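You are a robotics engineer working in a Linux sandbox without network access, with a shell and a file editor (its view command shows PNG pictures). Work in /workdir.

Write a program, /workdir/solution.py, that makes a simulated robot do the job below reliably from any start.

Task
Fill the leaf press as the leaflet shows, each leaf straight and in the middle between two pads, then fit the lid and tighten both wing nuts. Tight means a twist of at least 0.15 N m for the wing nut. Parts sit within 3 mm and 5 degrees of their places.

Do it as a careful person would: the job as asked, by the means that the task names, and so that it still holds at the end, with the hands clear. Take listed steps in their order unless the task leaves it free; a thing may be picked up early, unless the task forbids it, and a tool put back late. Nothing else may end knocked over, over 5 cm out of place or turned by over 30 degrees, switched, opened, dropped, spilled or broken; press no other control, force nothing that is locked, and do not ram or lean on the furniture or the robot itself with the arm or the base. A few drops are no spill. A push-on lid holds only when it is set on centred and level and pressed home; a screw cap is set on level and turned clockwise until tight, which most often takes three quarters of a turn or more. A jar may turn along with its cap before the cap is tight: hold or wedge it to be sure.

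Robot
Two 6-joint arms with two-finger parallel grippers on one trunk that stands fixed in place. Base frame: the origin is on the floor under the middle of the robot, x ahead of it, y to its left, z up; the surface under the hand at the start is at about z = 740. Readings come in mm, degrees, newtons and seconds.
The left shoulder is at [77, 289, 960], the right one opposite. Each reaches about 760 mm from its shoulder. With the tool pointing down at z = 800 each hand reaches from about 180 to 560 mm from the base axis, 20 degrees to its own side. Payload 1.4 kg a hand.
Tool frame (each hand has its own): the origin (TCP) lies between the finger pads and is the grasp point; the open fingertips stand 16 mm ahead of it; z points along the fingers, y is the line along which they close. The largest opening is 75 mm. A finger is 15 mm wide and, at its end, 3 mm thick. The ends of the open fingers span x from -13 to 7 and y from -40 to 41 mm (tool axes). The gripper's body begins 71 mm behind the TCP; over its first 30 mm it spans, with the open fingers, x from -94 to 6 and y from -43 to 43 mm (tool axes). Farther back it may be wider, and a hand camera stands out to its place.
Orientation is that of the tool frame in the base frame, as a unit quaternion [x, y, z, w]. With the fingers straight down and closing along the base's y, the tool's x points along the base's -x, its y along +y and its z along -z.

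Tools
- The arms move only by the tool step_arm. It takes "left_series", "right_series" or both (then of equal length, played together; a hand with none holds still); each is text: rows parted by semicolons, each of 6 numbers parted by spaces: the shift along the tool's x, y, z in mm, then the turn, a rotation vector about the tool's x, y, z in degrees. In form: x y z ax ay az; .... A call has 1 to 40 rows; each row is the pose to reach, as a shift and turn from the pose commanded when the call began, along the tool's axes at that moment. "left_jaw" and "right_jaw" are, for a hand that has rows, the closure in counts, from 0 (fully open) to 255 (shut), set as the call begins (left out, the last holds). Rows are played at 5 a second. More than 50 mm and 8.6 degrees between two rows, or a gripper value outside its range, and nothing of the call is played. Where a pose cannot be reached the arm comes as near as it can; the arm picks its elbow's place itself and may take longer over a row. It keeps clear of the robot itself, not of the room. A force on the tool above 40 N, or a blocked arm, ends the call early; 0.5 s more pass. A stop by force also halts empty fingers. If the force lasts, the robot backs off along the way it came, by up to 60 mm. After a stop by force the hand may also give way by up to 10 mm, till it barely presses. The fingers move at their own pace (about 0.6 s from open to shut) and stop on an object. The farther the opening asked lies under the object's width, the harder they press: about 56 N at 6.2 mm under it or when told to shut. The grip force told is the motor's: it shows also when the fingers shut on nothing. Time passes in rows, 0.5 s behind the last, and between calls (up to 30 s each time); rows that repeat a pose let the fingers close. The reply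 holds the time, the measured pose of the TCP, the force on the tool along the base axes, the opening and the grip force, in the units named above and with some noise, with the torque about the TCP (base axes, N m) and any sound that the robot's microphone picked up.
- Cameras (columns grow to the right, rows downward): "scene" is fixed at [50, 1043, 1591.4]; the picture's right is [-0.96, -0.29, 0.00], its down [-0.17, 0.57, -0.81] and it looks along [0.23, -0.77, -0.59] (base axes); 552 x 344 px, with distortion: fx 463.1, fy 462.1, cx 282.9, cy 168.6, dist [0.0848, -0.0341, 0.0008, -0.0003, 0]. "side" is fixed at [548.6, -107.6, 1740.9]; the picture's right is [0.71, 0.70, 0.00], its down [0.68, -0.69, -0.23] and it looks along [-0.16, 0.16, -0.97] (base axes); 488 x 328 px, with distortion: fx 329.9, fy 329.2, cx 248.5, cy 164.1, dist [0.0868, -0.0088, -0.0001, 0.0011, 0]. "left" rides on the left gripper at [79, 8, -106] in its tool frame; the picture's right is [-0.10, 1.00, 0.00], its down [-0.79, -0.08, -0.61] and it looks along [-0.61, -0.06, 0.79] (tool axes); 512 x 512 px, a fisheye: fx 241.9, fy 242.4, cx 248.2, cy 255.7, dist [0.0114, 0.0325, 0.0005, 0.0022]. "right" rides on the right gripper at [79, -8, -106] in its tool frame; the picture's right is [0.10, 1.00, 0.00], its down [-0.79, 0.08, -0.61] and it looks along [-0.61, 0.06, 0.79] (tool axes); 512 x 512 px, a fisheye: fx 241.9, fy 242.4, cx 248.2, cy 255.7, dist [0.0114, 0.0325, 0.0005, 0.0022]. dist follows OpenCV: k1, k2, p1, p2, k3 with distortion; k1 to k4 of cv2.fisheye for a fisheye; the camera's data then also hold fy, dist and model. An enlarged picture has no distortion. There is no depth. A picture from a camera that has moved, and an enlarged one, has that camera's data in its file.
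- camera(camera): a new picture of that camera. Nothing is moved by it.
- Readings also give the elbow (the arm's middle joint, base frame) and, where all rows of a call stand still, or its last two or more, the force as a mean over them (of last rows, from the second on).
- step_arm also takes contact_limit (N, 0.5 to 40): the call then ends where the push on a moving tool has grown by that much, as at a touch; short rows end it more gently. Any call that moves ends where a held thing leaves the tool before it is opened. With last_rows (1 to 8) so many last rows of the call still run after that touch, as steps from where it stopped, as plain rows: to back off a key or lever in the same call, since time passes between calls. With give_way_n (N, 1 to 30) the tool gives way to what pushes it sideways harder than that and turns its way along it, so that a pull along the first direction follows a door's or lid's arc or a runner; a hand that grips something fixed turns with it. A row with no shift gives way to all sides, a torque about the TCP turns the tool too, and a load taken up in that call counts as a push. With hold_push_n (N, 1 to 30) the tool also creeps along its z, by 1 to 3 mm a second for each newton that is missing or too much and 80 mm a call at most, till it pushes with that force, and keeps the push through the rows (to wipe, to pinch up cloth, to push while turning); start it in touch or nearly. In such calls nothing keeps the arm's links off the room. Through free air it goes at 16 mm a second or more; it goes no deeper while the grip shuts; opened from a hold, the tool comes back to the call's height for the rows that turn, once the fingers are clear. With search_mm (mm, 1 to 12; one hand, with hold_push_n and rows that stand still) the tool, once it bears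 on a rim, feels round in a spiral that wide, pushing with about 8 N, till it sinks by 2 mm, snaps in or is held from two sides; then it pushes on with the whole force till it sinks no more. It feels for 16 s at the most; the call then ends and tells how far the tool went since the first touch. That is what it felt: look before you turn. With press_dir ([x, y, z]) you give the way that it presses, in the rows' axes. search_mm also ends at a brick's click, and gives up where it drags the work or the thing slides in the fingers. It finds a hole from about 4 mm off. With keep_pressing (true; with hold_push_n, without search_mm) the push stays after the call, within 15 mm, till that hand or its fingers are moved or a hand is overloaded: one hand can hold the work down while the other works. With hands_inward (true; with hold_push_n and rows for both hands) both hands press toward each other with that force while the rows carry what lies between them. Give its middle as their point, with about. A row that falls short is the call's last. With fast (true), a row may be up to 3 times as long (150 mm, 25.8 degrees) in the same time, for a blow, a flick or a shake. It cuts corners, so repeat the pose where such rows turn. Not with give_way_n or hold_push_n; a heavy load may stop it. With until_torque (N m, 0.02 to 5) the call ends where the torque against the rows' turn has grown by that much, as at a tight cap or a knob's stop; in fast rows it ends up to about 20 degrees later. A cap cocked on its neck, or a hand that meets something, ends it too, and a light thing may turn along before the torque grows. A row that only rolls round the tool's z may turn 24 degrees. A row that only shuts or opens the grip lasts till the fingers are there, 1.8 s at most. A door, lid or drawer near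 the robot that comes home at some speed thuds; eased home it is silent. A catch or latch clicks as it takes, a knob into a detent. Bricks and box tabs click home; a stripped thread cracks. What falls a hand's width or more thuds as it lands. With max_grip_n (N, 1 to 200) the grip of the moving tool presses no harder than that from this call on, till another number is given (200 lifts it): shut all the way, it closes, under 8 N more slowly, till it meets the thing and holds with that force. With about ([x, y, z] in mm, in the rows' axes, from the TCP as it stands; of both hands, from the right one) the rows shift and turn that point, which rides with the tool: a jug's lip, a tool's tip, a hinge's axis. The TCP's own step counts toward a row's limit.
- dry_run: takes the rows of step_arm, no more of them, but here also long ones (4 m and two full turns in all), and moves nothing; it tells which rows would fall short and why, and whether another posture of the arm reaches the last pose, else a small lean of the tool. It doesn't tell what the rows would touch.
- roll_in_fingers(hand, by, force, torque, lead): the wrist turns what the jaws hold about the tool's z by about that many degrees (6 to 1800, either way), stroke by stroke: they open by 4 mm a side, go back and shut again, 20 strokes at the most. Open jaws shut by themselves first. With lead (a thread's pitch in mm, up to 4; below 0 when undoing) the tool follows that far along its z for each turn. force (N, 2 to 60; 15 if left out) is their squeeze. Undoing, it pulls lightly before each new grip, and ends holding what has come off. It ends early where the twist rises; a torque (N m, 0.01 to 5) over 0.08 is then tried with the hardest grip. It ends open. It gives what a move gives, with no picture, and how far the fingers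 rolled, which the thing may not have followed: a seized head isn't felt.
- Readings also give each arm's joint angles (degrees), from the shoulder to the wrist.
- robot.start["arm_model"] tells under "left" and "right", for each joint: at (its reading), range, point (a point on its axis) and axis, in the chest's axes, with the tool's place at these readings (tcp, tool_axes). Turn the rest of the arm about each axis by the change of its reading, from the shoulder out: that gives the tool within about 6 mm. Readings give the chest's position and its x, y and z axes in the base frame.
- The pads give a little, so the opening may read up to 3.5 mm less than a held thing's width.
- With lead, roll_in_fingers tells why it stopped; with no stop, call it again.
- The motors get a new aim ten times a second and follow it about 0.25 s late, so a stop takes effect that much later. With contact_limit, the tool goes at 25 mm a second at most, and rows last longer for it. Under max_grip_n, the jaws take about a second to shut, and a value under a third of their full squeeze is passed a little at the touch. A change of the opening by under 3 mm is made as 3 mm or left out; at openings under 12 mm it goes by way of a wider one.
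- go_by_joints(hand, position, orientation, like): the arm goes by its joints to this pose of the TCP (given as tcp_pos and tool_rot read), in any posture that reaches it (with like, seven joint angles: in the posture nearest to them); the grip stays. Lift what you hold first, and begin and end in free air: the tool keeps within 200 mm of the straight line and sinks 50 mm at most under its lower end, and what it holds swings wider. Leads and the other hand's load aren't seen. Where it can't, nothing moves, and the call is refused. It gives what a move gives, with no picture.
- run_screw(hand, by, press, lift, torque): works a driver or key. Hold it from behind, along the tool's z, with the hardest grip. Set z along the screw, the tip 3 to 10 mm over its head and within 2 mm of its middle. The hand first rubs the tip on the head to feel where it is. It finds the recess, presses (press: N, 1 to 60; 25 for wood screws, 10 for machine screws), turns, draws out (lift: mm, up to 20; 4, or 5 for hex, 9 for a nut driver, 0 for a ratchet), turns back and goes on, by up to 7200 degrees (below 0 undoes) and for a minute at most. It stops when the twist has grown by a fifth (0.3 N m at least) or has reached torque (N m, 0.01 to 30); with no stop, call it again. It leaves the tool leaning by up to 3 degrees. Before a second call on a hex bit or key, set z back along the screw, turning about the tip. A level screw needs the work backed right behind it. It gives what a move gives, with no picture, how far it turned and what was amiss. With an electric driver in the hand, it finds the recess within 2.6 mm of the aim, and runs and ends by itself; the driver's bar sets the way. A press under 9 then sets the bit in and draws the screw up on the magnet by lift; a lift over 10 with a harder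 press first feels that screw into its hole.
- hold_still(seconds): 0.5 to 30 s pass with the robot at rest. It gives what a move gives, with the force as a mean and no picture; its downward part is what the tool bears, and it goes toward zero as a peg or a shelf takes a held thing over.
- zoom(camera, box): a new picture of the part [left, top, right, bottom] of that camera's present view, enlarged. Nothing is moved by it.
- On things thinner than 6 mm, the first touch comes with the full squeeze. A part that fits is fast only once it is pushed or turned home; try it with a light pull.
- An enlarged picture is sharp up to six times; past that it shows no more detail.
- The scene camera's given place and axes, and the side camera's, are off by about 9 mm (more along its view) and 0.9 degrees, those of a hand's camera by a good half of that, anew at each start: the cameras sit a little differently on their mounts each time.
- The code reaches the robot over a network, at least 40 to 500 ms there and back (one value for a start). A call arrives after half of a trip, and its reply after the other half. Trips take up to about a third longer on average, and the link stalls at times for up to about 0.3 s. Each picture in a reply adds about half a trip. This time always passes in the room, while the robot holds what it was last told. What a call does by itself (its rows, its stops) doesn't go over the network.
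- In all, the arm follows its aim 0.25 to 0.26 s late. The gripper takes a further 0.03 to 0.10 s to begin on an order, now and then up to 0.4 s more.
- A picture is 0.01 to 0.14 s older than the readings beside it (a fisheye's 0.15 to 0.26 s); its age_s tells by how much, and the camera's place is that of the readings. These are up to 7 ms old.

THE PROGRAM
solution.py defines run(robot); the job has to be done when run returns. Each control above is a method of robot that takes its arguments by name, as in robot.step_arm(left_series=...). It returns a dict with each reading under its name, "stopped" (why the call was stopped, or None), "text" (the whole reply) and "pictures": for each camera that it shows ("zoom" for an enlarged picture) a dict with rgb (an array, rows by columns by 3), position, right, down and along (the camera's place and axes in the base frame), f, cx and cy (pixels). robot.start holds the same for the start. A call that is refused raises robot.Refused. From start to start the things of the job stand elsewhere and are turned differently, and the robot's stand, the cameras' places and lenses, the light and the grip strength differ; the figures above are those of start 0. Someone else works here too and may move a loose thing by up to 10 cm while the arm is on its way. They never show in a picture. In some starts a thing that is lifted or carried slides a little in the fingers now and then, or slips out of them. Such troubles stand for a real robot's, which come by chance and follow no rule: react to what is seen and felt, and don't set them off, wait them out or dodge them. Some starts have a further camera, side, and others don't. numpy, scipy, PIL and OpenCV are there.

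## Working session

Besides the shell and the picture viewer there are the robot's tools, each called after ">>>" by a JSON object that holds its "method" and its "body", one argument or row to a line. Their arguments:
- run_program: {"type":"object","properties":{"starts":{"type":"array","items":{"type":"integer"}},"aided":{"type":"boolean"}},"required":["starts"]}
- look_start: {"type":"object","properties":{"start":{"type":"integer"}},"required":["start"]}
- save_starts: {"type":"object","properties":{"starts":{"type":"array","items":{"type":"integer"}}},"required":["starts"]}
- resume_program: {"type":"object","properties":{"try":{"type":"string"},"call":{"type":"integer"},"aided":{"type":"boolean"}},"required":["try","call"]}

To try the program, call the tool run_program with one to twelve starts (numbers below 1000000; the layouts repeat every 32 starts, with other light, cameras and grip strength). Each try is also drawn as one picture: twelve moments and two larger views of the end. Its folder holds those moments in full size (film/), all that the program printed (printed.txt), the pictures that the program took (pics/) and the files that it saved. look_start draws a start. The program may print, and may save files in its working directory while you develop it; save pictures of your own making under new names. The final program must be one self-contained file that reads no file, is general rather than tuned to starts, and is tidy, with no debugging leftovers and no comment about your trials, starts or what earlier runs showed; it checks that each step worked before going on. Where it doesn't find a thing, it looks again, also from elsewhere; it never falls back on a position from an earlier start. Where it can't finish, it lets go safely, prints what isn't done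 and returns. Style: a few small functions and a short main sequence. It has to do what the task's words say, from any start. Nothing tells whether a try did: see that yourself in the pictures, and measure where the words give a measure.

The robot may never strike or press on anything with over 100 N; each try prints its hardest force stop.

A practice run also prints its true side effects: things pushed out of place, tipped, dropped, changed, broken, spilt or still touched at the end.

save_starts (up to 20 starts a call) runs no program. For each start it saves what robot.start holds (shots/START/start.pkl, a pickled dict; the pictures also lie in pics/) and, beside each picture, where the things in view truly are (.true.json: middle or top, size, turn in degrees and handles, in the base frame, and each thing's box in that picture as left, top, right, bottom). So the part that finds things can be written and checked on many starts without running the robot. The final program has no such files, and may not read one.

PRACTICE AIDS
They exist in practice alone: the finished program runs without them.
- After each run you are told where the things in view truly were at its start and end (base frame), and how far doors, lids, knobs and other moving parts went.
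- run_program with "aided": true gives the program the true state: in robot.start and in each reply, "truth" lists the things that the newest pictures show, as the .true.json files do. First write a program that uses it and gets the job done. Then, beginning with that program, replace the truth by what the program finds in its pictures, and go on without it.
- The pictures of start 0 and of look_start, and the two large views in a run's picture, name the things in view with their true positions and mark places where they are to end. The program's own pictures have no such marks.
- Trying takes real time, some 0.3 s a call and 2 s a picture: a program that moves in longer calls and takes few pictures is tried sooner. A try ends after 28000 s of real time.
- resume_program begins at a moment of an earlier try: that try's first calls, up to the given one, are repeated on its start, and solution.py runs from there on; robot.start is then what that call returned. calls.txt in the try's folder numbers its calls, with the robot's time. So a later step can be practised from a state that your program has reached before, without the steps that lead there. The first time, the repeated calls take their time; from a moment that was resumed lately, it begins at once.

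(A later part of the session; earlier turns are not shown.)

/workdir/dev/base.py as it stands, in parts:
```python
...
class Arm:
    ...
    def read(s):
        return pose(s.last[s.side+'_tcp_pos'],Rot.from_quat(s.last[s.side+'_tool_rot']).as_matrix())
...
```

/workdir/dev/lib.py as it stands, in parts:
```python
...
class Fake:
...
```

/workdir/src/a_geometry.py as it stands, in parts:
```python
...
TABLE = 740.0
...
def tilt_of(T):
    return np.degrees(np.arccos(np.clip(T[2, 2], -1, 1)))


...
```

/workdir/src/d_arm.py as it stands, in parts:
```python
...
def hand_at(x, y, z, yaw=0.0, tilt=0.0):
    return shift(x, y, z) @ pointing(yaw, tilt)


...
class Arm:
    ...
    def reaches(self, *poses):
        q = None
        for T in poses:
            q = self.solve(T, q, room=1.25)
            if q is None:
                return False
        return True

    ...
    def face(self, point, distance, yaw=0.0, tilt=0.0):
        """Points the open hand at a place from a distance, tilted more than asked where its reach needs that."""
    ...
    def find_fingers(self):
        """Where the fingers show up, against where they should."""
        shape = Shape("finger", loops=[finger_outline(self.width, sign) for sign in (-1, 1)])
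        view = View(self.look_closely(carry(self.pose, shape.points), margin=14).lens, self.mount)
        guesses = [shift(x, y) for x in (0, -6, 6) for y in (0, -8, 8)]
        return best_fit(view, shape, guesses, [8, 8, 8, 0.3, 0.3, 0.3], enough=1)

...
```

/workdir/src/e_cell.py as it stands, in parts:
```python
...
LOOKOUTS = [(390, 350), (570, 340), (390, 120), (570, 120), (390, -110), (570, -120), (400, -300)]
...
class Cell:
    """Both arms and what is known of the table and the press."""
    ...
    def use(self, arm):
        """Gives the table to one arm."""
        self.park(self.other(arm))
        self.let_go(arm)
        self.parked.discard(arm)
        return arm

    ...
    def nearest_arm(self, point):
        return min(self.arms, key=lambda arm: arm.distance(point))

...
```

```bash
cd /workdir && cat src/d_arm.py src/e_cell.py
```

```text
# ---------------------------------------------------------------- arms

JOINTS = [0, 1, 3, 4, 5, 6]
OPEN = 75.0
DOWN = np.diag([-1.0, 1.0, -1.0, 1.0])
CRUISE = TABLE + 105
PLAY = 0.15
"""Half the backlash of the first joint."""
ERROR_SPREAD = np.r_[1.5, 2, 2, 3, 3, 4, np.tile([1.5, 1, 1, 1, 1, 0.3], 2), 1, 1, 1, 0.05, 1, 1, 1, 0.6, 0.6, 0.3]
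"""How large an arm's errors may be: each joint's offset, slope and bend, three sags, backlash, the hand's pose."""
MARGINS = np.array([3.0, 3.0, 14.0, 3.0, 3.0, 3.0])
GIVE = np.array([0.14, 0.33, 0.29, 0.23, 0.2, 0.16])
"""How far each joint trails its command through friction."""


def pointing(yaw=0.0, tilt=0.0, lean=0.0):
    """A hand that points down, tilted about its closing line and leaning across it."""
    return turn(z=yaw) @ turn(x=lean) @ turn(y=-tilt) @ DOWN


def hand_at(x, y, z, yaw=0.0, tilt=0.0):
    return shift(x, y, z) @ pointing(yaw, tilt)


def tips_at(x, y, z, yaw=0.0, tilt=0.0):
    """A hand whose fingertips are over x, y and reach down to z."""
    return hand_at(x, y, z + 5.75 * abs(np.sin(np.radians(tilt))), yaw, tilt) @ shift(z=-TIP)


class Arm:
    """One arm. All poses that go in and out are true ones, as far as its calibration knows."""

    def __init__(self, robot, side):
        self.robot, self.side, self.sign = robot, side, 1 if side == "left" else -1
        start, model = robot.start, robot.start["arm_model"][side]
        chest = frame(start["chest position"], start["chest axes"])
        self.rest = np.array(model["at"])[JOINTS]
        self.limits = np.array(model["range"])[JOINTS].T
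        self.pivots = carry(chest, np.array(model["point"])[JOINTS])
        axes = np.array(model["axis"])[JOINTS] @ chest[:3, :3].T
        self.axes = axes / norm(axes, axis=1)[:, None]
        self.rest_pose = chest @ frame(model["tcp"], model["tool_axes"])
        self.errors = np.zeros(len(ERROR_SPREAD))
        self.holding, self.slack, self.q = [], 0.0, self.rest
        self.note(start)
        self.aim, self.way = self.q, np.zeros(6)
        picture = start["pictures"][side]
        camera = frame(picture["position"], [picture[key] for key in ("right", "down", "along")])
        self.mount = inv(self.chain(self.q)[0]) @ camera

    # ------------------------------------------------------------ kinematics

    def chain(self, q):
        """The tool's nominal pose at these joint angles, and the joints' pivots and axes."""
        T, pivots, axes = np.eye(4), [], []
        for pivot, axis, angle in zip(self.pivots, self.axes, q - self.rest):
            pivots.append(T[:3, :3] @ pivot + T[:3, 3])
            axes.append(T[:3, :3] @ axis)
            step = turn(*(axis * angle))
            step[:3, 3] = pivot - step[:3, :3] @ pivot
            T = T @ step
        return T @ self.rest_pose, np.array(pivots), np.array(axes)

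    def error_terms(self, q, slack):
        """How much each entry of the error vector adds to each joint angle."""
        T, pivots, axes = self.chain(q)
        lever = (np.cross(carry(T, PALM.mean(0)) - pivots, -UP) * axes).sum(1) / 300
        away = np.radians(q - [30, 45, 75, 55, 90, 0])
        sag, play = np.diag(lever)[:, 1:4], np.eye(6)[:, :1] * slack / PLAY
        return np.c_[np.eye(6), np.diag(np.sin(away)), np.diag(1 - np.cos(away)), sag, play]

    def joint_errors(self, q, slack):
        return self.error_terms(q, slack) @ self.errors[:-6] + np.eye(6)[0] * slack

    def true_pose(self, q, slack=0.0):
        return self.chain(q + self.joint_errors(q, slack))[0] @ from_six(self.errors[-6:])

    def nominal_joints(self, T, q, limits=(-360, 360)):
        """Joint angles near q that bring the nominal tool to T, and how far it then misses."""
        last = np.inf
        for _ in range(25):
            now, pivots, axes = self.chain(q)
            miss = np.r_[T[:3, 3] - now[:3, 3], 3 * now[:3, :3] @ to_six(inv(now) @ T)[3:]]
            if norm(miss) < 0.02 or abs(last - norm(miss)) < 0.05:
                break
            last = norm(miss)
            slope = np.c_[np.radians(np.cross(axes, now[:3, 3] - pivots)), 3 * axes].T
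            step = np.linalg.solve(slope.T @ slope + 0.01 * np.eye(6), slope.T @ miss)
            q = np.clip(q + step * min(1, 40 / abs(step).max()), *limits)
        return q, norm(miss)

    def solve(self, T, near=None, room=1.0, slack=0.0):
        """The joint angles that truly reach T with some room to their limits, or None."""
        limits = self.limits + room * np.array([MARGINS, -MARGINS])
        T = T @ inv(from_six(self.errors[-6:]))
        q = self.first_guess(T) if near is None else near
        for _ in range(2):
            errors = self.joint_errors(q, slack)
            q, miss = self.nominal_joints(T, q + errors, limits + errors)
            q = q - errors
            if miss > 0.5:
                return None
        return q

    def first_guess(self, T):
        """A posture that faces T and has the wrist rolled about right."""
        facing = carry(self.rest_pose, PALM.mean(0))
        swing = wrap(self.bearing(carry(T, PALM.mean(0))) - self.bearing(facing))
        q = np.r_[self.rest[0] + swing * self.axes[0, 2], 45, 80, 45, 90, self.rest[5]]
        now, _, axes = self.chain(q)
        roll = wrap(np.degrees(np.arctan2(T[1, 1], T[0, 1]) - np.arctan2(now[1, 1], now[0, 1])))
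        q[5] = wrap(q[5] + roll * np.sign(axes[5, 2]))
        return q

    def bearing(self, point):
        """The direction in which a point lies from the arm's foot."""
        return np.degrees(np.arctan2(*(point[:2] - self.pivots[0, :2])[::-1]))

    def distance(self, point):
        return norm(point[:2] - self.pivots[0, :2])

    # ------------------------------------------------------------ moving

    def note(self, reply, path=()):
        """Takes this arm's readings from a reply."""
        side = self.side
        reading = shift(*reply[side + "_tcp_pos"])
        reading[:3, :3] = Rotation.from_quat(reply[side + "_tool_rot"]).as_matrix()
        q = self.nominal_joints(reading, np.array(reply[side + "_joint angles"])[JOINTS])[0]
        for step in np.diff([self.q[0], *(posture[0] for posture in path if abs(posture[0] - q[0]) > 0.6), q[0]]):
            self.slack = np.clip(self.slack - step, -PLAY, PLAY)
        self.q, self.reply = q, reply
        self.width = reply[side + "_gripper_width"]
        self.force = np.array(reply[side + "_ft_force"])
        self.moment = np.array(reply[side + "_moment"])

    @property
    def pose(self):
        return self.true_pose(self.q, self.slack)

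    def rows(self, postures):
        """Rows for step_arm that lead each joint by as much as it trails."""
        origin, anchor, row, rows = inv(self.chain(self.aim + GIVE * self.way)[0]), self.aim, np.zeros(6), []
        for q in postures:
            moves = abs(q - anchor) > 0.06
            self.way, anchor = np.where(moves, np.sign(q - anchor), self.way), np.where(moves, q, anchor)
            before, row = row, to_six(origin @ self.chain(q + GIVE * self.way)[0])
            if norm(row[3:] - before[3:]) > 180:
                row[3:] *= 1 - 360 / norm(row[3:])
            rows.append(" ".join(f"{x:.2f}" for x in row))
        self.aim = postures[-1]
        return ";".join(rows)

    def play(self, postures, width=None, **options):
        """Runs through these joint postures, five a second. Returns why it stopped, or None."""
        if width is not None:
            options[self.side + "_jaw"] = int(round(255 * (1 - np.clip(width / OPEN, 0, 1))))
        for first in range(0, len(postures), 40):
            path = postures[first:first + 40]
            self.note(self.robot.step_arm(**{self.side + "_series": self.rows(path)}, **options), path)
            off = to_six(inv(self.chain(self.aim)[0]) @ self.chain(self.q)[0])
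            if self.reply["stopped"] or norm(off[:3]) > 25 or norm(off[3:]) > 10:
                self.aim = self.q
                return self.reply["stopped"] or "the arm fell short"
        return None

    def swing(self, start, goal, step=35.0):
        """Postures from one to another, evenly spaced in the joints."""
        probes = [self.chain(start + (goal - start) * share)[0] for share in np.linspace(0, 1, 9)]
        moves = np.array([to_six(inv(a) @ b) for a, b in zip(probes, probes[1:])])
        count = int(8 * max(norm(moves[:, :3], axis=1).max() / step, norm(moves[:, 3:], axis=1).max() / 7.3)) + 1
        return [start + (goal - start) * (i + 1) / count for i in range(count)]

    def line(self, start, T, step=12.0):
        """Postures along a straight line to T, or None where some of it is out of reach."""
        q, begin = start, self.true_pose(start, self.slack)
        move = to_six(inv(begin) @ T)
        count = int(max(norm(move[:3]) / step, norm(move[3:]) / 7)) + 1
        postures = []
        for i in range(count):
            q = self.solve(between(begin, T, (i + 1) / count), q, room=0.4, slack=self.slack)
            if q is None:
                return None
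            postures.append(q)
        return postures

    def slide(self, T, step=12.0, width=None, **options):
        """Moves along a straight line from where the hand is. Returns why it stopped, or None."""
        self.aim = self.q
        postures = self.line(self.q, T, step)
        if postures is None:
            raise Trouble(f"the {self.side} hand cannot reach its aim")
        return self.play(postures + postures[-1:], width, **options)

    def settle(self, T, within=0.8, tries=5):
        """Comes down to T in free air, again and again from the same side, until the hand is there."""
        goal = self.solve(T, self.q, room=0.4, slack=-PLAY)
        above = None if goal is None else self.solve(shift(z=5) @ T, goal, room=0.1, slack=-PLAY)
        if above is None:
            raise Trouble(f"the {self.side} hand cannot reach its aim")
        run_up = np.r_[-0.45, (np.sign(above - goal) * np.maximum(abs(above - goal), 0.45))[1:]]
        approach = [goal + run_up * share for share in (1, 0.7, 0.45, 0.27, 0.14, 0.05, 0, 0)]
        for attempt in range(tries):
            self.aim = self.q if attempt == 0 else (self.aim + self.q) / 2
            if self.play(self.swing(self.q, approach[0], step=12) + approach):
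                raise Trouble(f"the {self.side} arm was stopped: {self.reply['stopped']}")
            if norm(to_six(inv(T) @ self.pose) * [1, 1, 0.6, 0.4, 0.4, 1]) < within:
                break

    def travel(self, T, width=None, height=CRUISE):
        """Goes to T by way of a height at which it clears everything on the table."""
        goal = self.solve(T)
        if goal is None:
            raise Trouble(f"the {self.side} hand cannot reach its aim")
        self.aim = self.q
        rise, drop = self.climb(self.pose, self.q, height), self.climb(T, goal, height)
        stopped = self.play(rise) if rise else None
        across = self.swing(self.aim, (drop or [goal])[-1])
        stopped = stopped or self.play(across + drop[-2::-1] + [goal, goal], width)
        if stopped:
            raise Trouble(f"the {self.side} arm was stopped on its way: {stopped}")

    def climb(self, T, q, height, step=20.0, room=0.7):
        """Postures that lift the hand from T to a height; at the end of its reach it draws back as it rises."""
        postures = []
        inward = self.pivots[0, :2] - T[:2, 3]
        while T[2, 3] < height - 1:
            rise = min(step, height - T[2, 3])
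            for back in (0, 0.25, 0.5, 1):
                raised = shift(*(back * rise * inward / norm(inward)), rise) @ T
                higher = self.solve(raised, q, room)
                if higher is not None:
                    break
            else:
                break
            T, q = raised, higher
            postures.append(q)
        return postures

    def rise(self, height):
        """Lifts the hand by so much, as straight as its reach allows."""
        self.aim = self.q
        postures = self.climb(self.pose, self.q, self.pose[2, 3] + height, step=8.0)
        if postures and self.play(postures):
            raise Trouble(f"the {self.side} arm was stopped as it rose: {self.reply['stopped']}")

    def over(self, T, height):
        """The pose that the hand has when it has risen from T by so much."""
        q = self.solve(T)
        if q is None:
            raise Trouble(f"the {self.side} hand cannot reach its aim")
        return self.true_pose(([q] + self.climb(T, q, T[2, 3] + height, room=1.05))[-1])

    def reaches(self, *poses):
        q = None
        for T in poses:
            q = self.solve(T, q, room=1.25)
            if q is None:
                return False
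        return True

    def grip(self, force):
        """Shuts the fingers and waits until they hold."""
        self.play([self.aim] * (8 if force > 8 else 14), 0, max_grip_n=force)

    def release(self, width=OPEN):
        self.holding = []
        self.play([self.aim] * 3, width)

    # ------------------------------------------------------------ the hand's camera

    def blockers(self):
        """What hides the table from a camera: the hand and what it holds."""
        pieces = [finger_solid(self.width, -1), finger_solid(self.width, 1), PALM, *self.holding]
        return [carry(self.pose, piece) for piece in pieces]

    def face(self, point, distance, yaw=0.0, tilt=0.0):
        """Points the open hand at a place from a distance, tilted more than asked where its reach needs that."""
        for share in (1, 0.5, 0):
            for more in range(0, 50 - int(tilt), 8):
                T = hand_at(*point, self.bearing(point) + yaw * share, tilt + more) @ shift(z=-distance)
                if self.reaches(T):
                    return self.travel(T, OPEN)
        raise Trouble(f"the {self.side} hand cannot get near enough to look")

    def look(self):
        picture = self.robot.camera(camera=self.side)["pictures"][self.side]
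        return View(picture, self.pose @ self.mount, self.blockers())

    def look_closely(self, points, margin=10.0, blockers=()):
        """An enlarged picture that shows these points."""
        wide = View(self.robot.start["pictures"][self.side], self.pose @ self.mount)
        uv = wide.pixels(points)
        room = margin / wide.mm_per_pixel(points)[:, None]
        low, high = np.maximum((uv - room).min(0), 30), np.minimum((uv + room).max(0), wide.size - 30)
        middle, half = (low + high) / 2, np.maximum((high - low) / 2, 42)
        corners = np.clip(np.r_[middle - half, middle + half], 0, wide.size.min())
        picture = self.robot.zoom(camera=self.side, box=[int(x) for x in corners])["pictures"]["zoom"]
        return View(picture, self.pose @ self.mount, [*self.blockers(), *blockers])

    def find_fingers(self):
        """Where the fingers show up, against where they should."""
        shape = Shape("finger", loops=[finger_outline(self.width, sign) for sign in (-1, 1)])
        view = View(self.look_closely(carry(self.pose, shape.points), margin=14).lens, self.mount)
        guesses = [shift(x, y) for x in (0, -6, 6) for y in (0, -8, 8)]
        return best_fit(view, shape, guesses, [8, 8, 8, 0.3, 0.3, 0.3], enough=1)

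    def measure_load(self, shape, guess, spread=(8, 3, 5, 4, 10, 4)):
        """The pose of the held part in the hand."""
        self.holding = []
        T = self.pose @ guess
        view = self.look_closely(carry(T, shape.points), margin=14)
        guesses = [T @ shift(x) @ turn(y=pitch) for pitch in (0, -8, 8) for x in (0, -7, 7)]
        found = best_fit(view, shape, guesses, spread, reach=5)
        if found.score < 0.7:
            raise Trouble(f"the {self.side} hand does not hold the part as it should")
        held = inv(self.pose) @ found.pose
        self.holding = [carry(held, shape.points)]
        return held


class Calibration:
    """Works out both arms' errors from all sightings of parts that lie level at a known height."""

    NOISE = np.diag([0.3, 0.3, 0.5, 0.3, 0.25, 0.1]) ** 2

    def __init__(self, arms):
        self.arms, self.marks, self.sightings = arms, [], []

    def new_mark(self, pose):
        self.marks.append(pose)
        return len(self.marks) - 1

    def add(self, arm, mark, found):
        """Takes in one sighting of a mark and returns the level pose that it gives."""
        weight = np.linalg.cholesky(inv(4 * inv(found.firmness + 1e-3 * np.eye(6)) + self.NOISE)).T
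        seen = inv(arm.pose) @ found.pose
        self.sightings.append((arm, arm.q, arm.slack, mark, seen, weight))
        for _ in range(3):
            self.improve()
        off = to_six(inv(self.marks[mark]) @ arm.pose @ seen)
        free = [0, 1, 2, 5]
        x, y, z, yaw = np.linalg.lstsq(np.r_[weight[:, free], [[0, 0, 1, 0]]], np.r_[weight @ off, 0], rcond=None)[0]
        return self.marks[mark] @ level(x, y, z, yaw)

    def improve(self):
        """One step of robust least squares over the errors and the marks' places."""
        count = len(ERROR_SPREAD)
        stiffness = np.r_[np.tile(ERROR_SPREAD ** -2, 2), np.full(3 * len(self.marks), 1e-4)]
        normal = np.diag(stiffness)
        pull = -stiffness * np.r_[self.arms[0].errors, self.arms[1].errors, np.zeros(3 * len(self.marks))]
        for arm, q, slack, mark, seen, weight in self.sightings:
            hand, pivots, axes = arm.chain(q + arm.joint_errors(q, slack))
            part, back = hand @ from_six(arm.errors[-6:]) @ seen, self.marks[mark][:3, :3].T
            pivots, axes = np.r_[pivots, [hand[:3, 3]] * 3], np.r_[axes, hand[:3, :3].T]
            turns = np.r_[back @ np.radians(np.cross(axes, part[:3, 3] - pivots)).T, back @ axes.T]
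            shifts = np.r_[back @ hand[:3, :3], np.zeros((3, 3))]
            slope = np.zeros((6, len(pull)))
            first = self.arms.index(arm) * count
            slope[:, first:first + count] = np.c_[turns[:, :6] @ arm.error_terms(q, slack), shifts, turns[:, 6:]]
            slope[[0, 1, 5], 2 * count + 3 * mark + np.arange(3)] = -1
            slope, misfit = weight @ slope, weight @ to_six(inv(self.marks[mark]) @ part)
            trust = 1 / np.sqrt(1 + misfit @ misfit / 25)
            normal += trust * slope.T @ slope
            pull -= trust * slope.T @ misfit
        step = np.linalg.solve(normal, pull)
        for arm, change in zip(self.arms, step[:2 * count].reshape(2, -1)):
            arm.errors = arm.errors + change
        self.marks = [T @ level(x, y, 0, yaw) for T, (x, y, yaw) in zip(self.marks, step[2 * count:].reshape(-1, 3))]


# ---------------------------------------------------------------- the workplace

LOOKOUTS = [(390, 350), (570, 340), (390, 120), (570, 120), (390, -110), (570, -120), (400, -300)]
"""Places to look at; together their pictures cover what the hands can reach."""
CALIBRATION_VIEWS = [(0, 10), (-80, 0), (40, 25), (80, 0), (-40, 20), (0, 35)]
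ROUGHLY = (20, 20, 12, 10, 8, 10)


class Cell:
    """Both arms and what is known of the table and the press."""

    def __init__(self, robot):
        self.arms = self.left, self.right = Arm(robot, "left"), Arm(robot, "right")
        self.calibration, self.chart = Calibration(self.arms), Chart()
        self.press, self.stack = None, BOARD
        self.parked, self.steadying = set(), None

    def other(self, arm):
        return self.right if arm is self.left else self.left

    def park(self, arm):
        if arm not in self.parked:
            self.let_go(arm)
            arm.travel(hand_at(290, arm.sign * 400, 930, arm.sign * 15), OPEN)
            self.parked.add(arm)

    def use(self, arm):
        """Gives the table to one arm."""
        self.park(self.other(arm))
        self.let_go(arm)
        self.parked.discard(arm)
        return arm

    def let_go(self, arm):
        if arm is self.steadying:
            self.steadying = None
            arm.release()
            arm.slide(shift(z=12) @ arm.pose @ shift(z=-45))

    def nearest_arm(self, point):
        return min(self.arms, key=lambda arm: arm.distance(point))

    def lookouts(self, side):
        """Wide pictures from one place after another, beginning on the given side."""
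        for x, y in sorted(LOOKOUTS, key=lambda place: round(abs(place[1] - 110 - 230 * side) / 100)):
            arm = self.use(self.nearest_arm(np.array([x, y])))
            arm.face(np.array([x, y, TABLE]), 200)
            view = arm.look()
            if self.press is not None:
                self.chart.update(view, self.press)
            yield arm, view

    def survey(self):
        self.chart = Chart()
        for _ in self.lookouts(side=1):
            pass

    def clears(self, hand, heights):
        """Whether the hand's body stays off everything on the table."""
        points = carry(hand, HULL)
        return (points[:, 2] > heights[cells_of(points)]).all()

    # ------------------------------------------------------------ finding parts

    def sight(self, arm, kind, guess, margin=16):
        """Looks closely at a flat part. Returns its pose, or None if it is not there."""
        view = arm.look_closely(carry(guess, kind.shape.points), margin)
        if kind.is_leaf:
            ways = guess, guess @ shift(8) @ turn(z=180)
            fits = [best_fit(view, kind.shape, nearby(T, 5, 4), ROUGHLY) for T in ways]
            found = max(fits, key=lambda found: found.score - found.roughness)
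        else:
            found = best_fit(view, kind.shape, nearby(guess, 8, 4, roll=15), ROUGHLY, reach=8)
        if found.score < 0.75 or not (kind.is_leaf or found.share("hole") > 0.3 and not has_bolts(view, found.pose)):
            return None
        return found.pose if tilt_of(found.pose) > 4.5 else flattened(found.pose)

    def locate(self, kind):
        """Searches the table for a loose part of this kind; of several it takes the nearest."""
        for height in (REST - 4, 40):
            for arm, view in self.lookouts(kind.side):
                for guess in sorted(spot_flat(view, kind, height), key=lambda T: T[0, 3]):
                    if height > REST or apart(guess, self.press) > 30:
                        pose = self.sight(arm, kind, guess)
                        if pose is not None and not self.is_stacked(pose):
                            return pose
        raise Trouble(f"no loose {kind.name} is to be seen")

    def is_stacked(self, pose):
        return apart(pose, self.press) < 8 and pose[2, 3] < self.press[2, 3] + self.stack

    # ------------------------------------------------------------ the press

    def sight_press(self, arm, mark=None, margin=14):
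        """Measures the press where it is thought to be. Returns the picture, or None if it is not there."""
        shape, guess = press_shape(self.stack), self.press
        blockers = self.steadying.blockers() if self.steadying not in (None, arm) else []
        view = arm.look_closely(carry(guess, shape.points), margin, blockers)
        found = best_fit(view, shape, nearby(guess, 9, 4), (15, 15, 8, 3, 3, 8), reach=8, enough=0.88)
        if found.score < 0.7 or found.share("post") < 0.35 and self.stack < 3 * BOARD:
            return None
        if mark is None:
            mark = self.calibration.new_mark(level(*found.pose[:2, 3], TABLE + FEET, yaw_of(found.pose)))
        self.press = self.calibration.add(arm, mark, found)
        view.camera = arm.pose @ arm.mount
        return view

    def find_press(self):
        """Searches the table for the press."""
        top = Kind("stack", BLOTTER.shape, self.stack, 56, 0, 0, 0) if BOARD < self.stack < 3 * BOARD else BASE
        known = self.press
        for arm, view in self.lookouts(BASE.side):
            for guess in spot_flat(view, top, FEET + self.stack - top.thickness):
                self.press = level(*guess[:2, 3], TABLE + FEET, yaw_of(guess))
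                seen = self.sight_press(arm, margin=22)
                if seen is not None and has_bolts(seen, self.press, self.stack):
                    return
                self.press = known
        raise Trouble("the press is not to be seen")

    def check_press(self, arm):
        """Measures the press afresh from above; searches for it if it has been moved."""
        for _ in range(3):
            self.use(arm).face(self.press[:3, 3] + self.stack * UP, 95)
            view = self.sight_press(arm)
            if view is not None:
                return view
            self.find_press()
        raise Trouble("the press cannot be measured")

    # ------------------------------------------------------------ calibration

    def align_camera(self, arm):
        """Finds out how the hand's camera really sits, from where it sees the fingers."""
        fits = []
        for x, y in ((400, 110), (440, 0), (380, 220), (470, 110)):
            self.use(arm).travel(hand_at(x, arm.sign * y, 900, -arm.sign * 15, 5), OPEN)
            fits.append(arm.find_fingers())
            if len(fits) > 1 and max(found.score for found in fits) > 0.93:
                break
        arm.mount = inv(max(fits, key=lambda found: found.score).pose) @ arm.mount

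    def calibrate(self, views):
        """Learns both arms' errors from seeing the press in several postures."""
        mark = self.calibration.new_mark(level(*self.press[:2, 3], TABLE + FEET, yaw_of(self.press)))
        for arm in sorted(self.arms, key=lambda arm: arm in self.parked):
            for yaw, tilt in CALIBRATION_VIEWS[:views]:
                self.use(arm).face(self.press[:3, 3], 115, yaw, tilt)
                if self.sight_press(arm, mark, margin=28) is None:
                    self.find_press()
                    mark = len(self.calibration.marks) - 1


def has_bolts(view, pose, stack=BOARD):
    """Whether bolts stand up from a board that lies at this pose."""
    bolts = Shape("wood", posts=press_shape(stack).posts)
    return fit(view, bolts, pose, (1, 1, 1, 1, 1, 0.5), reach=1).share("post") > 0.55


def flattened(T):
    return level(*T[:3, 3], yaw_of(T))
```

```bash
cd /workdir && cat dev/trace.py dev/exp11.py dev/lib.py dev/mk.sh dev/tile.py dev/crop.py dev/summ.py; cat dev/exp7.py dev/aid2.py
```

```text
import pickle,time,sys
np.set_printoptions(suppress=True,linewidth=190,precision=2)
NOW=[0.0,0]
def P(T): return 'None' if T is None else '(%.1f %.1f %.1f y%.1f t%.1f)'%(*T[:3,3],yaw_of(T),tilt_of(T))
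def log(*a): print('[%.0f p%d]'%tuple(NOW),*a)
def after(owner,name,report):
    f=owner[name] if isinstance(owner,dict) else getattr(owner,name)
    def g(*a,**k):
        try: r=f(*a,**k)
        except Trouble as e:
            if not getattr(e,'told',0): log('TROUBLE in',name,':',e); e.told=1
            raise
        s=report(r,*a,**k)
        if s: log(name,s)
        return r
    owner.__setitem__(name,g) if isinstance(owner,dict) else setattr(owner,name,g)
LAST=[None]
def _bf(r,*a,**k): LAST[0]=r
after(globals(),'best_fit',_bf)
def _note(r,arm,reply,*a):
    NOW[0]=reply['t']
    if reply.get('stopped'): return arm.side+' STOP '+reply['stopped'][:150]
    x=[l for l in reply.get('text','').split('\n') if l.startswith(('sound','heard','microphone','note'))]
    if x: return str(x)
after(Arm,'note',_note)
def _pic(r,*a,**k): NOW[1]+=1
after(Arm,'look',_pic); after(Arm,'look_closely',_pic)
def sc(): f=LAST[0]; return 's%.2f r%.2f post%.2f hole%.2f'%(f.score,f.roughness,f.share('post'),f.share('hole'))
after(Cell,'sight',lambda r,c,arm,kind,g,*a,**k:f'{arm.side} {kind.name} {P(g)} -> {P(r)} {sc()}')
after(Cell,'sight_press',lambda r,c,arm,*a,**k:f'{arm.side} {"MISSED" if r is None else P(c.press)} raw{P(LAST[0].pose)} {sc()}')
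after(Arm,'find_fingers',lambda r,arm:f'{arm.side} {to_six(r.pose)} {r.score:.2f}')
after(Arm,'measure_load',lambda r,arm,shape,g,*a,**k:f'{to_six(inv(g)@r)} w{arm.width} {sc()}')
def run(robot):
    cell=Cell(robot)
    for arm in cell.arms: cell.align_camera(arm)
    cell.find_press(); cell.calibrate(4); cell.chart=Chart(); views=[]
    for arm,view in cell.lookouts(1): views.append((view.lens,view.camera,view.blind))
    print('press',to_six(cell.press))
    for kind in (BLOTTER,RED,YELLOW,GREEN,LID):
        try: T=cell.locate(kind); print(kind.name,T[:3,3],yaw_of(T),tilt_of(T))
        except Trouble as e: print(e)
    for arm,view in cell.lookouts(0):
        ps=spot_nuts(view)
        for p in ps:
            f=fit_nut(arm.look_closely(p+box(20,20,0,20),25),p); print('nut',p,f.score,f.pose[:3,3],yaw_of(f.pose),tilt_of(f.pose))
        if arm is cell.left and view.camera[1,3]>280: break
    pickle.dump(dict(views=views,press=cell.press,chart=(cell.chart.bare,cell.chart.steepness),errors=[a.errors for a in cell.arms]),open('log.pkl','wb'))
import glob,pickle,sys,os,json
for f in sorted(glob.glob('/workdir/src/[a-y]_*.py')): exec(compile(open(f).read(),f,'exec'))
sys.path.insert(0,'/workdir/dev')
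from tile import tile
class Fake:
    def __init__(s,i): s.start=pickle.load(open(f'/workdir/shots/{i}/start.pkl','rb'))
def truth(i):
    T={}
    for f in glob.glob(f'/workdir/shots/{i}/pics/*.true.json'):
        for t in json.load(open(f))['things']: T[(t['name'],tuple(t['centre']))]=t
    return list(T.values())
exec(open('/workdir/dev/show.py').read())
#!/bin/bash
cd /workdir; cat src/[a-y]_*.py "$@" > solution.py; python3 -m py_compile solution.py && rm -rf __pycache__
import sys, cv2, numpy as np
def tile(files,out,cols=3,sc=1.0,labels=True):
    ims=[]
    for f in files:
        im=cv2.imread(f) if isinstance(f,str) else f
        if sc!=1: im=cv2.resize(im,None,fx=sc,fy=sc,interpolation=cv2.INTER_CUBIC if sc>1 else cv2.INTER_AREA)
        if isinstance(f,str) and labels: cv2.putText(im,f.split('/')[-1][:-4],(4,16),0,0.5,(0,255,255),1)
        ims.append(im)
    h=max(i.shape[0] for i in ims); w=max(i.shape[1] for i in ims)
    cols=min(cols,len(ims))
    rows=(len(ims)+cols-1)//cols
    M=np.zeros((rows*h,cols*w,3),np.uint8)
    for k,im in enumerate(ims):
        M[k//cols*h:k//cols*h+im.shape[0],k%cols*w:k%cols*w+im.shape[1]]=im
    cv2.imwrite(out,M)
if __name__=='__main__':
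    tile(sys.argv[4:],sys.argv[1],int(sys.argv[2]),float(sys.argv[3]))
exec(open('/workdir/dev/lib.py').read())
import json
ims=[]
for i in map(int,sys.argv[2:]):
    s=Fake(i).start
    for cam in ('right','side','scene'):
        t=[x for x in json.load(open(f'shots/{i}/pics/000_{cam}.true.json'))['things'] if x['name']==sys.argv[1]]
        im=np.zeros((300,300,3),np.uint8)
        if t:
            l,tp,r,b=t[0]['box']; cx,cy=(l+r)//2,(tp+b)//2; h=int(max(r-l,b-tp)*0.9)+6
            im=cv2.resize(cv2.getRectSubPix(s['pictures'][cam]['rgb'],(2*h,2*h),(cx,cy)),(300,300),interpolation=cv2.INTER_CUBIC)
        im=np.ascontiguousarray(im); cv2.putText(im,f'{i} {cam}',(4,16),0,.5,(255,255,0),1); ims.append(im)
while len(ims)%6: ims.append(ims[0]*0)
cv2.imwrite('view/t.png',np.vstack([np.hstack(ims[k:k+6]) for k in range(0,len(ims),6)])[...,::-1])
import pickle, json, glob, numpy as np
for i in range(32):
    s=pickle.load(open(f'shots/{i}/start.pkl','rb'))
    T={}
    for f in glob.glob(f'shots/{i}/pics/*.true.json'):
        for t in json.load(open(f))['things']:
            T[(t['name'],tuple(t['centre']))]=t
    print('==',i,list(s['pictures']),s['left_tcp_pos'],s['right_tcp_pos'],s['chest position'], np.round(s['pictures']['scene']['position']))
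    print('   '+'; '.join(f"{k[0].replace('blotting ','').replace('press ','')} {int(k[1][0])},{int(k[1][1])},{int(k[1][2])} y{t.get('yaw')}"+(f" T{t.get('tilt')}" if t.get('tilt') else '')+(f" {t['size']}" if i<0 else '') for k,t in sorted(T.items())))
def run(robot):
    P,L,R,cal,parts=setup(robot); base=parts['base']
    R.travel(hand_at(300,-400,930)); calibrate(cal,L,base)
    H=best_hand(L,[base.pose@shift(z=85)@pointing(y) for y in(0,180)]); G=inv(base.pose)@H; G[2,3]=16+1.5
    L.travel(H); sight(cal,L,base); L.settle(base.pose@shift(z=25)@G); L.settle(base.pose@G); L.grip(0,force=30,rows=9)
    goal=level(300,90,743,-50); L.slide(goal@G,step=6); L.grip(75); L.slide(shift(z=80)@L.pose); base.pose=goal@shift(z=-1); base.mark=None; sight(cal,L,base)
    show_truth(robot,['base','nut'])
    L.travel(hand_at(400,127,830,0)); t=sight_nut(L,robot,False); c=t['centre']
    L.travel(hand_at(c[0]+10,c[1],800,0)); t=sight_nut(L,robot,False); c=t['centre']
    N=nut_fit(L,c,False)
    H=best_hand(L,[N@shift(z=55)@pointing(y) for y in(0,180)]); G=inv(N)@H; G[2,3]=16+1.5
    L.travel(H,width=35); N2=nut_fit(L,N[:3,3]+[0,0,10],False); N=min((N2,N2@turn(z=180)),key=lambda T:abs(wrap(yaw_of(T)-yaw_of(N))))
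    L.settle(N@shift(z=22)@G); L.settle(N@G,within=.6); g=inv(L.pose)@N
    L.grip(0,force=40,rows=9); L.slide(shift(z=70)@L.pose); g=in_hand(L,NUT_SHAPE,g); show_truth(robot,['nut'])
    L.holding=[carry(g,box(20,8,0,20))]
    B=base.pose@shift(66,0,BOLT_TOP); yaw=L.bearing(B[:3,3])+85
    def nutpose(z,yaw): return shift(*B[:3,3])@shift(z=z)@pointing(yaw)@turn(x=180)@turn(z=wrap(yaw_of(g@turn(x=180)),180)*0)
    ref=inv(g)@inv(shift(*inv(g)[:3,3])) 
    def hand(z,yaw,back=0):
        Rh=pointing(yaw); n=Rh@g; fix=turn(*np.degrees(np.cross(n[:3,2],UP))); Rh=fix@Rh; n=Rh@g
        return shift(*(B[:3,3]+[0,0,z]-n[:3,3]))@Rh@shift(-back)
    L.travel(hand(14,yaw,25)); sight(cal,L,base); B=base.pose@shift(66,0,BOLT_TOP); g=in_hand(L,NUT_SHAPE,g)
    L.settle(hand(8,yaw),within=.6); L.settle(hand(2,yaw),within=.35,tries=12); print('settled',to_six(inv(hand(2,yaw))@L.pose))
    L.look_closely(carry(B,box(15,15,-15,20)),8)
    def state(tag):
        print(tag,'nut rel bolt',(L.pose@g)[:3,3]-B[:3,3],L.force,L.moment,L.width,[l for l in L.reply['text'].split('\n') if 'sound' in l or 'stopp' in l or 'heard' in l]); show_truth(robot,['nut','base'])
    for z in (0,-2,-4):
        L.slide(hand(z,yaw),step=1); state('down %d'%z)
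    L.look_closely(carry(B,box(15,15,-15,20)),8)
    for stroke in range(4):
        z=((L.pose@g)[2,3]-B[2,3])
        q=L.aim; ps=[]; dz=(L.true_pose(q,L.slack)@g)[2,3]-B[2,3] if stroke==0 else z
        for a in np.linspace(0,180,27)[1:]: q=L.solve(hand(dz-a/360,yaw-a),q,room=.3); ps.append(q)
        print(L.play(ps+ps[-1:])); state('turned')
        L.look_closely(carry(B,box(15,15,-15,20)),8)
        L.grip(50); state('open'); z=((L.pose@g)[2,3]-B[2,3])
        q=L.aim; ps=[]
        for a in np.linspace(180,0,27)[1:]: q=L.solve(hand(z+1,yaw-a),q,room=.3); ps.append(q)
        L.play(ps); L.look_closely(carry(B,box(15,15,-15,20)),8); L.settle(hand(z,yaw),within=.7); L.grip(0,force=40,rows=9); state('regrip')
    L.grip(50); L.slide(shift(z=60)@L.pose); L.look()
class Part:
    def __init__(s,name,shape,pose): s.name,s.shape,s.pose,s.mark=name,shape,pose,None
def sight(cal,arm,part,margin=14,spread=(20,20,10,4,4,8)):
    G=part.pose if part.mark is None else cal.marks[part.mark]
    v=arm.look_closely(carry(G,part.shape.points),margin)
    f=fit(v,part.shape,G,spread,reach=8)
    if f.score<.9: f=max(f,multi(v,part.shape,G,spread,12),key=lambda f:f.score)
    print('  sight',part.name,'%.2f'%f.score,to_six(inv(G)@f.pose))
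    if f.score<.8: return None
    if part.mark is None: part.mark=cal.new_mark(level(*f.pose[:2,3],G[2,3],yaw_of(f.pose)))
    part.pose=cal.add(arm,part.mark,f); return part.pose
def calibrate(cal,arm,base):
    arm.travel(hand_at(330,arm.sign*120,900,-arm.sign*20)); find_fingers(arm)
    c=base.pose[:3,3]; b=arm.bearing(c); far=arm.distance(c)>470
    for k,(yaw,tilt,lean,back) in enumerate([(0,15,0,30),(-80,5,0,20),(80,5,0,20),(-40,20,12,40),(40,20,-12,40),(0,35,0,40)]):
        for pull in range(0,200,20):
            H=shift(c[0],c[1],850)@turn(z=b)@shift(-pull)@pointing(yaw,tilt,lean)@shift(back*0)
            if arm.solve(H) is not None: break
        arm.travel(H); sight(cal,arm,base,margin=25 if k<2 else 14)
def show_truth(robot,names):
    t=robot.camera(camera='scene')['truth']
    for x in t:
        if any(n in x['name'] for n in names): print('   T',x['name'],x['centre'],x.get('yaw'),x.get('tilt'),{k:v for k,v in x.items() if k not in('name','centre','yaw','tilt','size','box')})
def best_hand(arm,poses):
    c=[(q,T) for T in poses for q in [arm.solve(T)] if q is not None]
    return min(c,key=lambda k:abs(k[0][5]))[1]
def in_hand(arm,shape,guess):
    arm.holding=[]
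    v=arm.look_closely(carry(arm.pose@guess,shape.points),8); f=fit(v,shape,arm.pose@guess,[8,3,5,3,8,3],reach=6)
    H=inv(arm.pose)@f.pose; print('  in hand %.2f'%f.score,to_six(inv(guess)@H),arm.width); return H
def setup(robot):
    P=true_parts(robot.start['truth']); L,R=Arm(robot,'left'),Arm(robot,'right'); cal=Calibration([L,R])
    parts={'base':Part('base',BASE_SHAPE,P['base']@shift(z=2)),'lid':Part('lid',LID_SHAPE,P['lid'])}
    for i,p in enumerate(P['pad']): parts['pad%d'%i]=Part('pad',PAD_SHAPE,p)
    for k in BLADES: parts[k]=Part(k,LEAF_SHAPES[k],P[k])
    return P,L,R,cal,parts
def sight_nut(arm,robot,which):
    t=[x for x in robot.camera(camera=arm.side)['truth'] if x['name']=='wing nut' and (x.get('tilt',0)>45)==which]
    print('  truth',[(x['centre'],x['yaw'],x.get('tilt')) for x in t])
    return t[0]
def nut_fit(arm,c,lying):
    v=arm.look_closely(np.array(c)+box(20,20,-8,8),22)
    m=colour_mask('brass',v.rgb).astype(np.uint8)&(1-v.blind); n,lab,st,ce=cv2.connectedComponentsWithStats(cv2.morphologyEx(m,cv2.MORPH_OPEN,disc(1)))
    k=1+np.argmax(st[1:,4]); u=ce[k]; ray=v.camera[:3,:3]@np.r_[(u-[v.lens['cx'],v.lens['cy']])/v.lens['f'],1]
    p=v.camera[:3,3]+ray*((TABLE+(6 if lying else 10)-v.camera[2,3])/ray[2])
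    R0=turn(x=NUT_ON_SIDE) if lying else np.eye(4); pts=carry(R0,NUT_SHAPE.points); R0=shift(*-carry(R0,[0,0,10])[:2],-pts[:,2].min())@R0
    sh=nut_shape(R0)
    f=max((fit(v,sh,level(p[0],p[1],TABLE,y),[6,6,1,.5,.5,20],reach=4) for y in range(0,360 if lying else 180,20)),key=lambda f:f.score)
    print('  nut %.2f'%f.score,f.pose[:3,3],yaw_of(f.pose)); return f.pose@R0
```

View /workdir/start0/pics/000_scene.png

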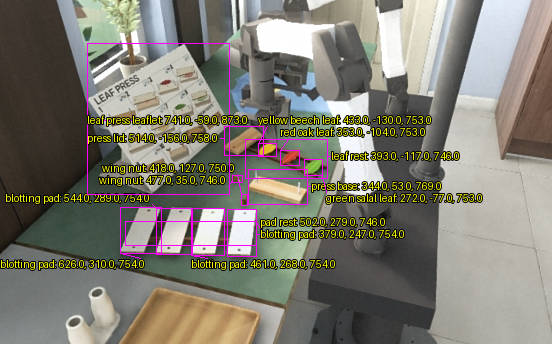

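```bash
cd /workdir && python3 - <<'E'
import re
s=open('src/e_cell.py').read()
old=s[s.index("        for x, y in ((400, 110), (440, 0)"):s.index("            fits.append(arm.find_fingers())")]
new='''        for x, y in ((400, 130), (420, 20), (400, 260), (480, 130)):
            self.use(arm).face(np.array([x, arm.sign * y, TABLE]), 150)
'''
s=s.replace(old,new)
open('src/e_cell.py','w').write(s)
E
cat > dev/t_poses.py <<'E'
exec(open('/workdir/dev/lib.py').read())
np.set_printoptions(suppress=True,precision=1,linewidth=170)
for i in (0,8,13):
    c=Cell(Fake(i))
    for a in c.arms:
        out=[]
        a.travel=lambda T,w=None,a=a: out.append((T[:3,3].round(),round(180-tilt_of(T))))
        print(a.side,'park',a.reaches(hand_at(290, a.sign * 400, 930, a.sign * 15)))
        for x, y in ((400, 130), (420, 20), (400, 260), (480, 130)): a.face(np.array([x,a.sign*y,TABLE]),150)
        for x,y in LOOKOUTS:
            if c.nearest_arm(np.array([x,y])) is a: a.face(np.array([x,y,TABLE]),200)
        print(out)
E
python3 dev/t_poses.py; dev/mk.sh dev/trace.py dev/exp11.py
```

```text
left park True
[(array([400., 130., 890.]), 0), (array([404.,  33., 889.]), 8), (array([400., 260., 890.]), 0), (array([461., 138., 889.]), 8), (array([390., 350., 940.]), 0), (array([515., 336., 932.]), 16), (array([390., 120., 940.]), 0), (array([518., 138., 932.]), 16)]
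right park True
[(array([ 400., -130.,  890.]), 0), (array([404., -33., 889.]), 8), (array([ 400., -260.,  890.]), 0), (array([ 461., -138.,  889.]), 8), (array([ 390., -110.,  940.]), 0), (array([ 518., -138.,  932.]), 16), (array([ 400., -300.,  940.]), 0)]
left park True
[(array([400., 130., 890.]), 0), (array([404.,  33., 889.]), 8), (array([400., 260., 890.]), 0), (array([461., 138., 889.]), 8), (array([390., 350., 940.]), 0), (array([515., 336., 932.]), 16), (array([390., 120., 940.]), 0), (array([518., 138., 932.]), 16)]
right park True
[(array([ 400., -130.,  890.]), 0), (array([404., -33., 889.]), 8), (array([ 400., -260.,  890.]), 0), (array([ 480., -130.,  890.]), 0), (array([ 390., -110.,  940.]), 0), (array([ 518., -138.,  932.]), 16), (array([ 400., -300.,  940.]), 0)]
left park True
[(array([400., 130., 890.]), 0), (array([404.,  33., 889.]), 8), (array([400., 260., 890.]), 0), (array([461., 138., 889.]), 8), (array([390., 350., 940.]), 0), (array([515., 336., 932.]), 16), (array([390., 120., 940.]), 0), (array([518., 138., 932.]), 16)]
right park True
[(array([ 400., -130.,  890.]), 0), (array([404., -33., 889.]), 8), (array([ 400., -260.,  890.]), 0), (array([ 461., -138.,  889.]), 8), (array([ 390., -110.,  940.]), 0), (array([ 518., -138.,  932.]), 16), (array([ 400., -300.,  940.]), 0)]
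```

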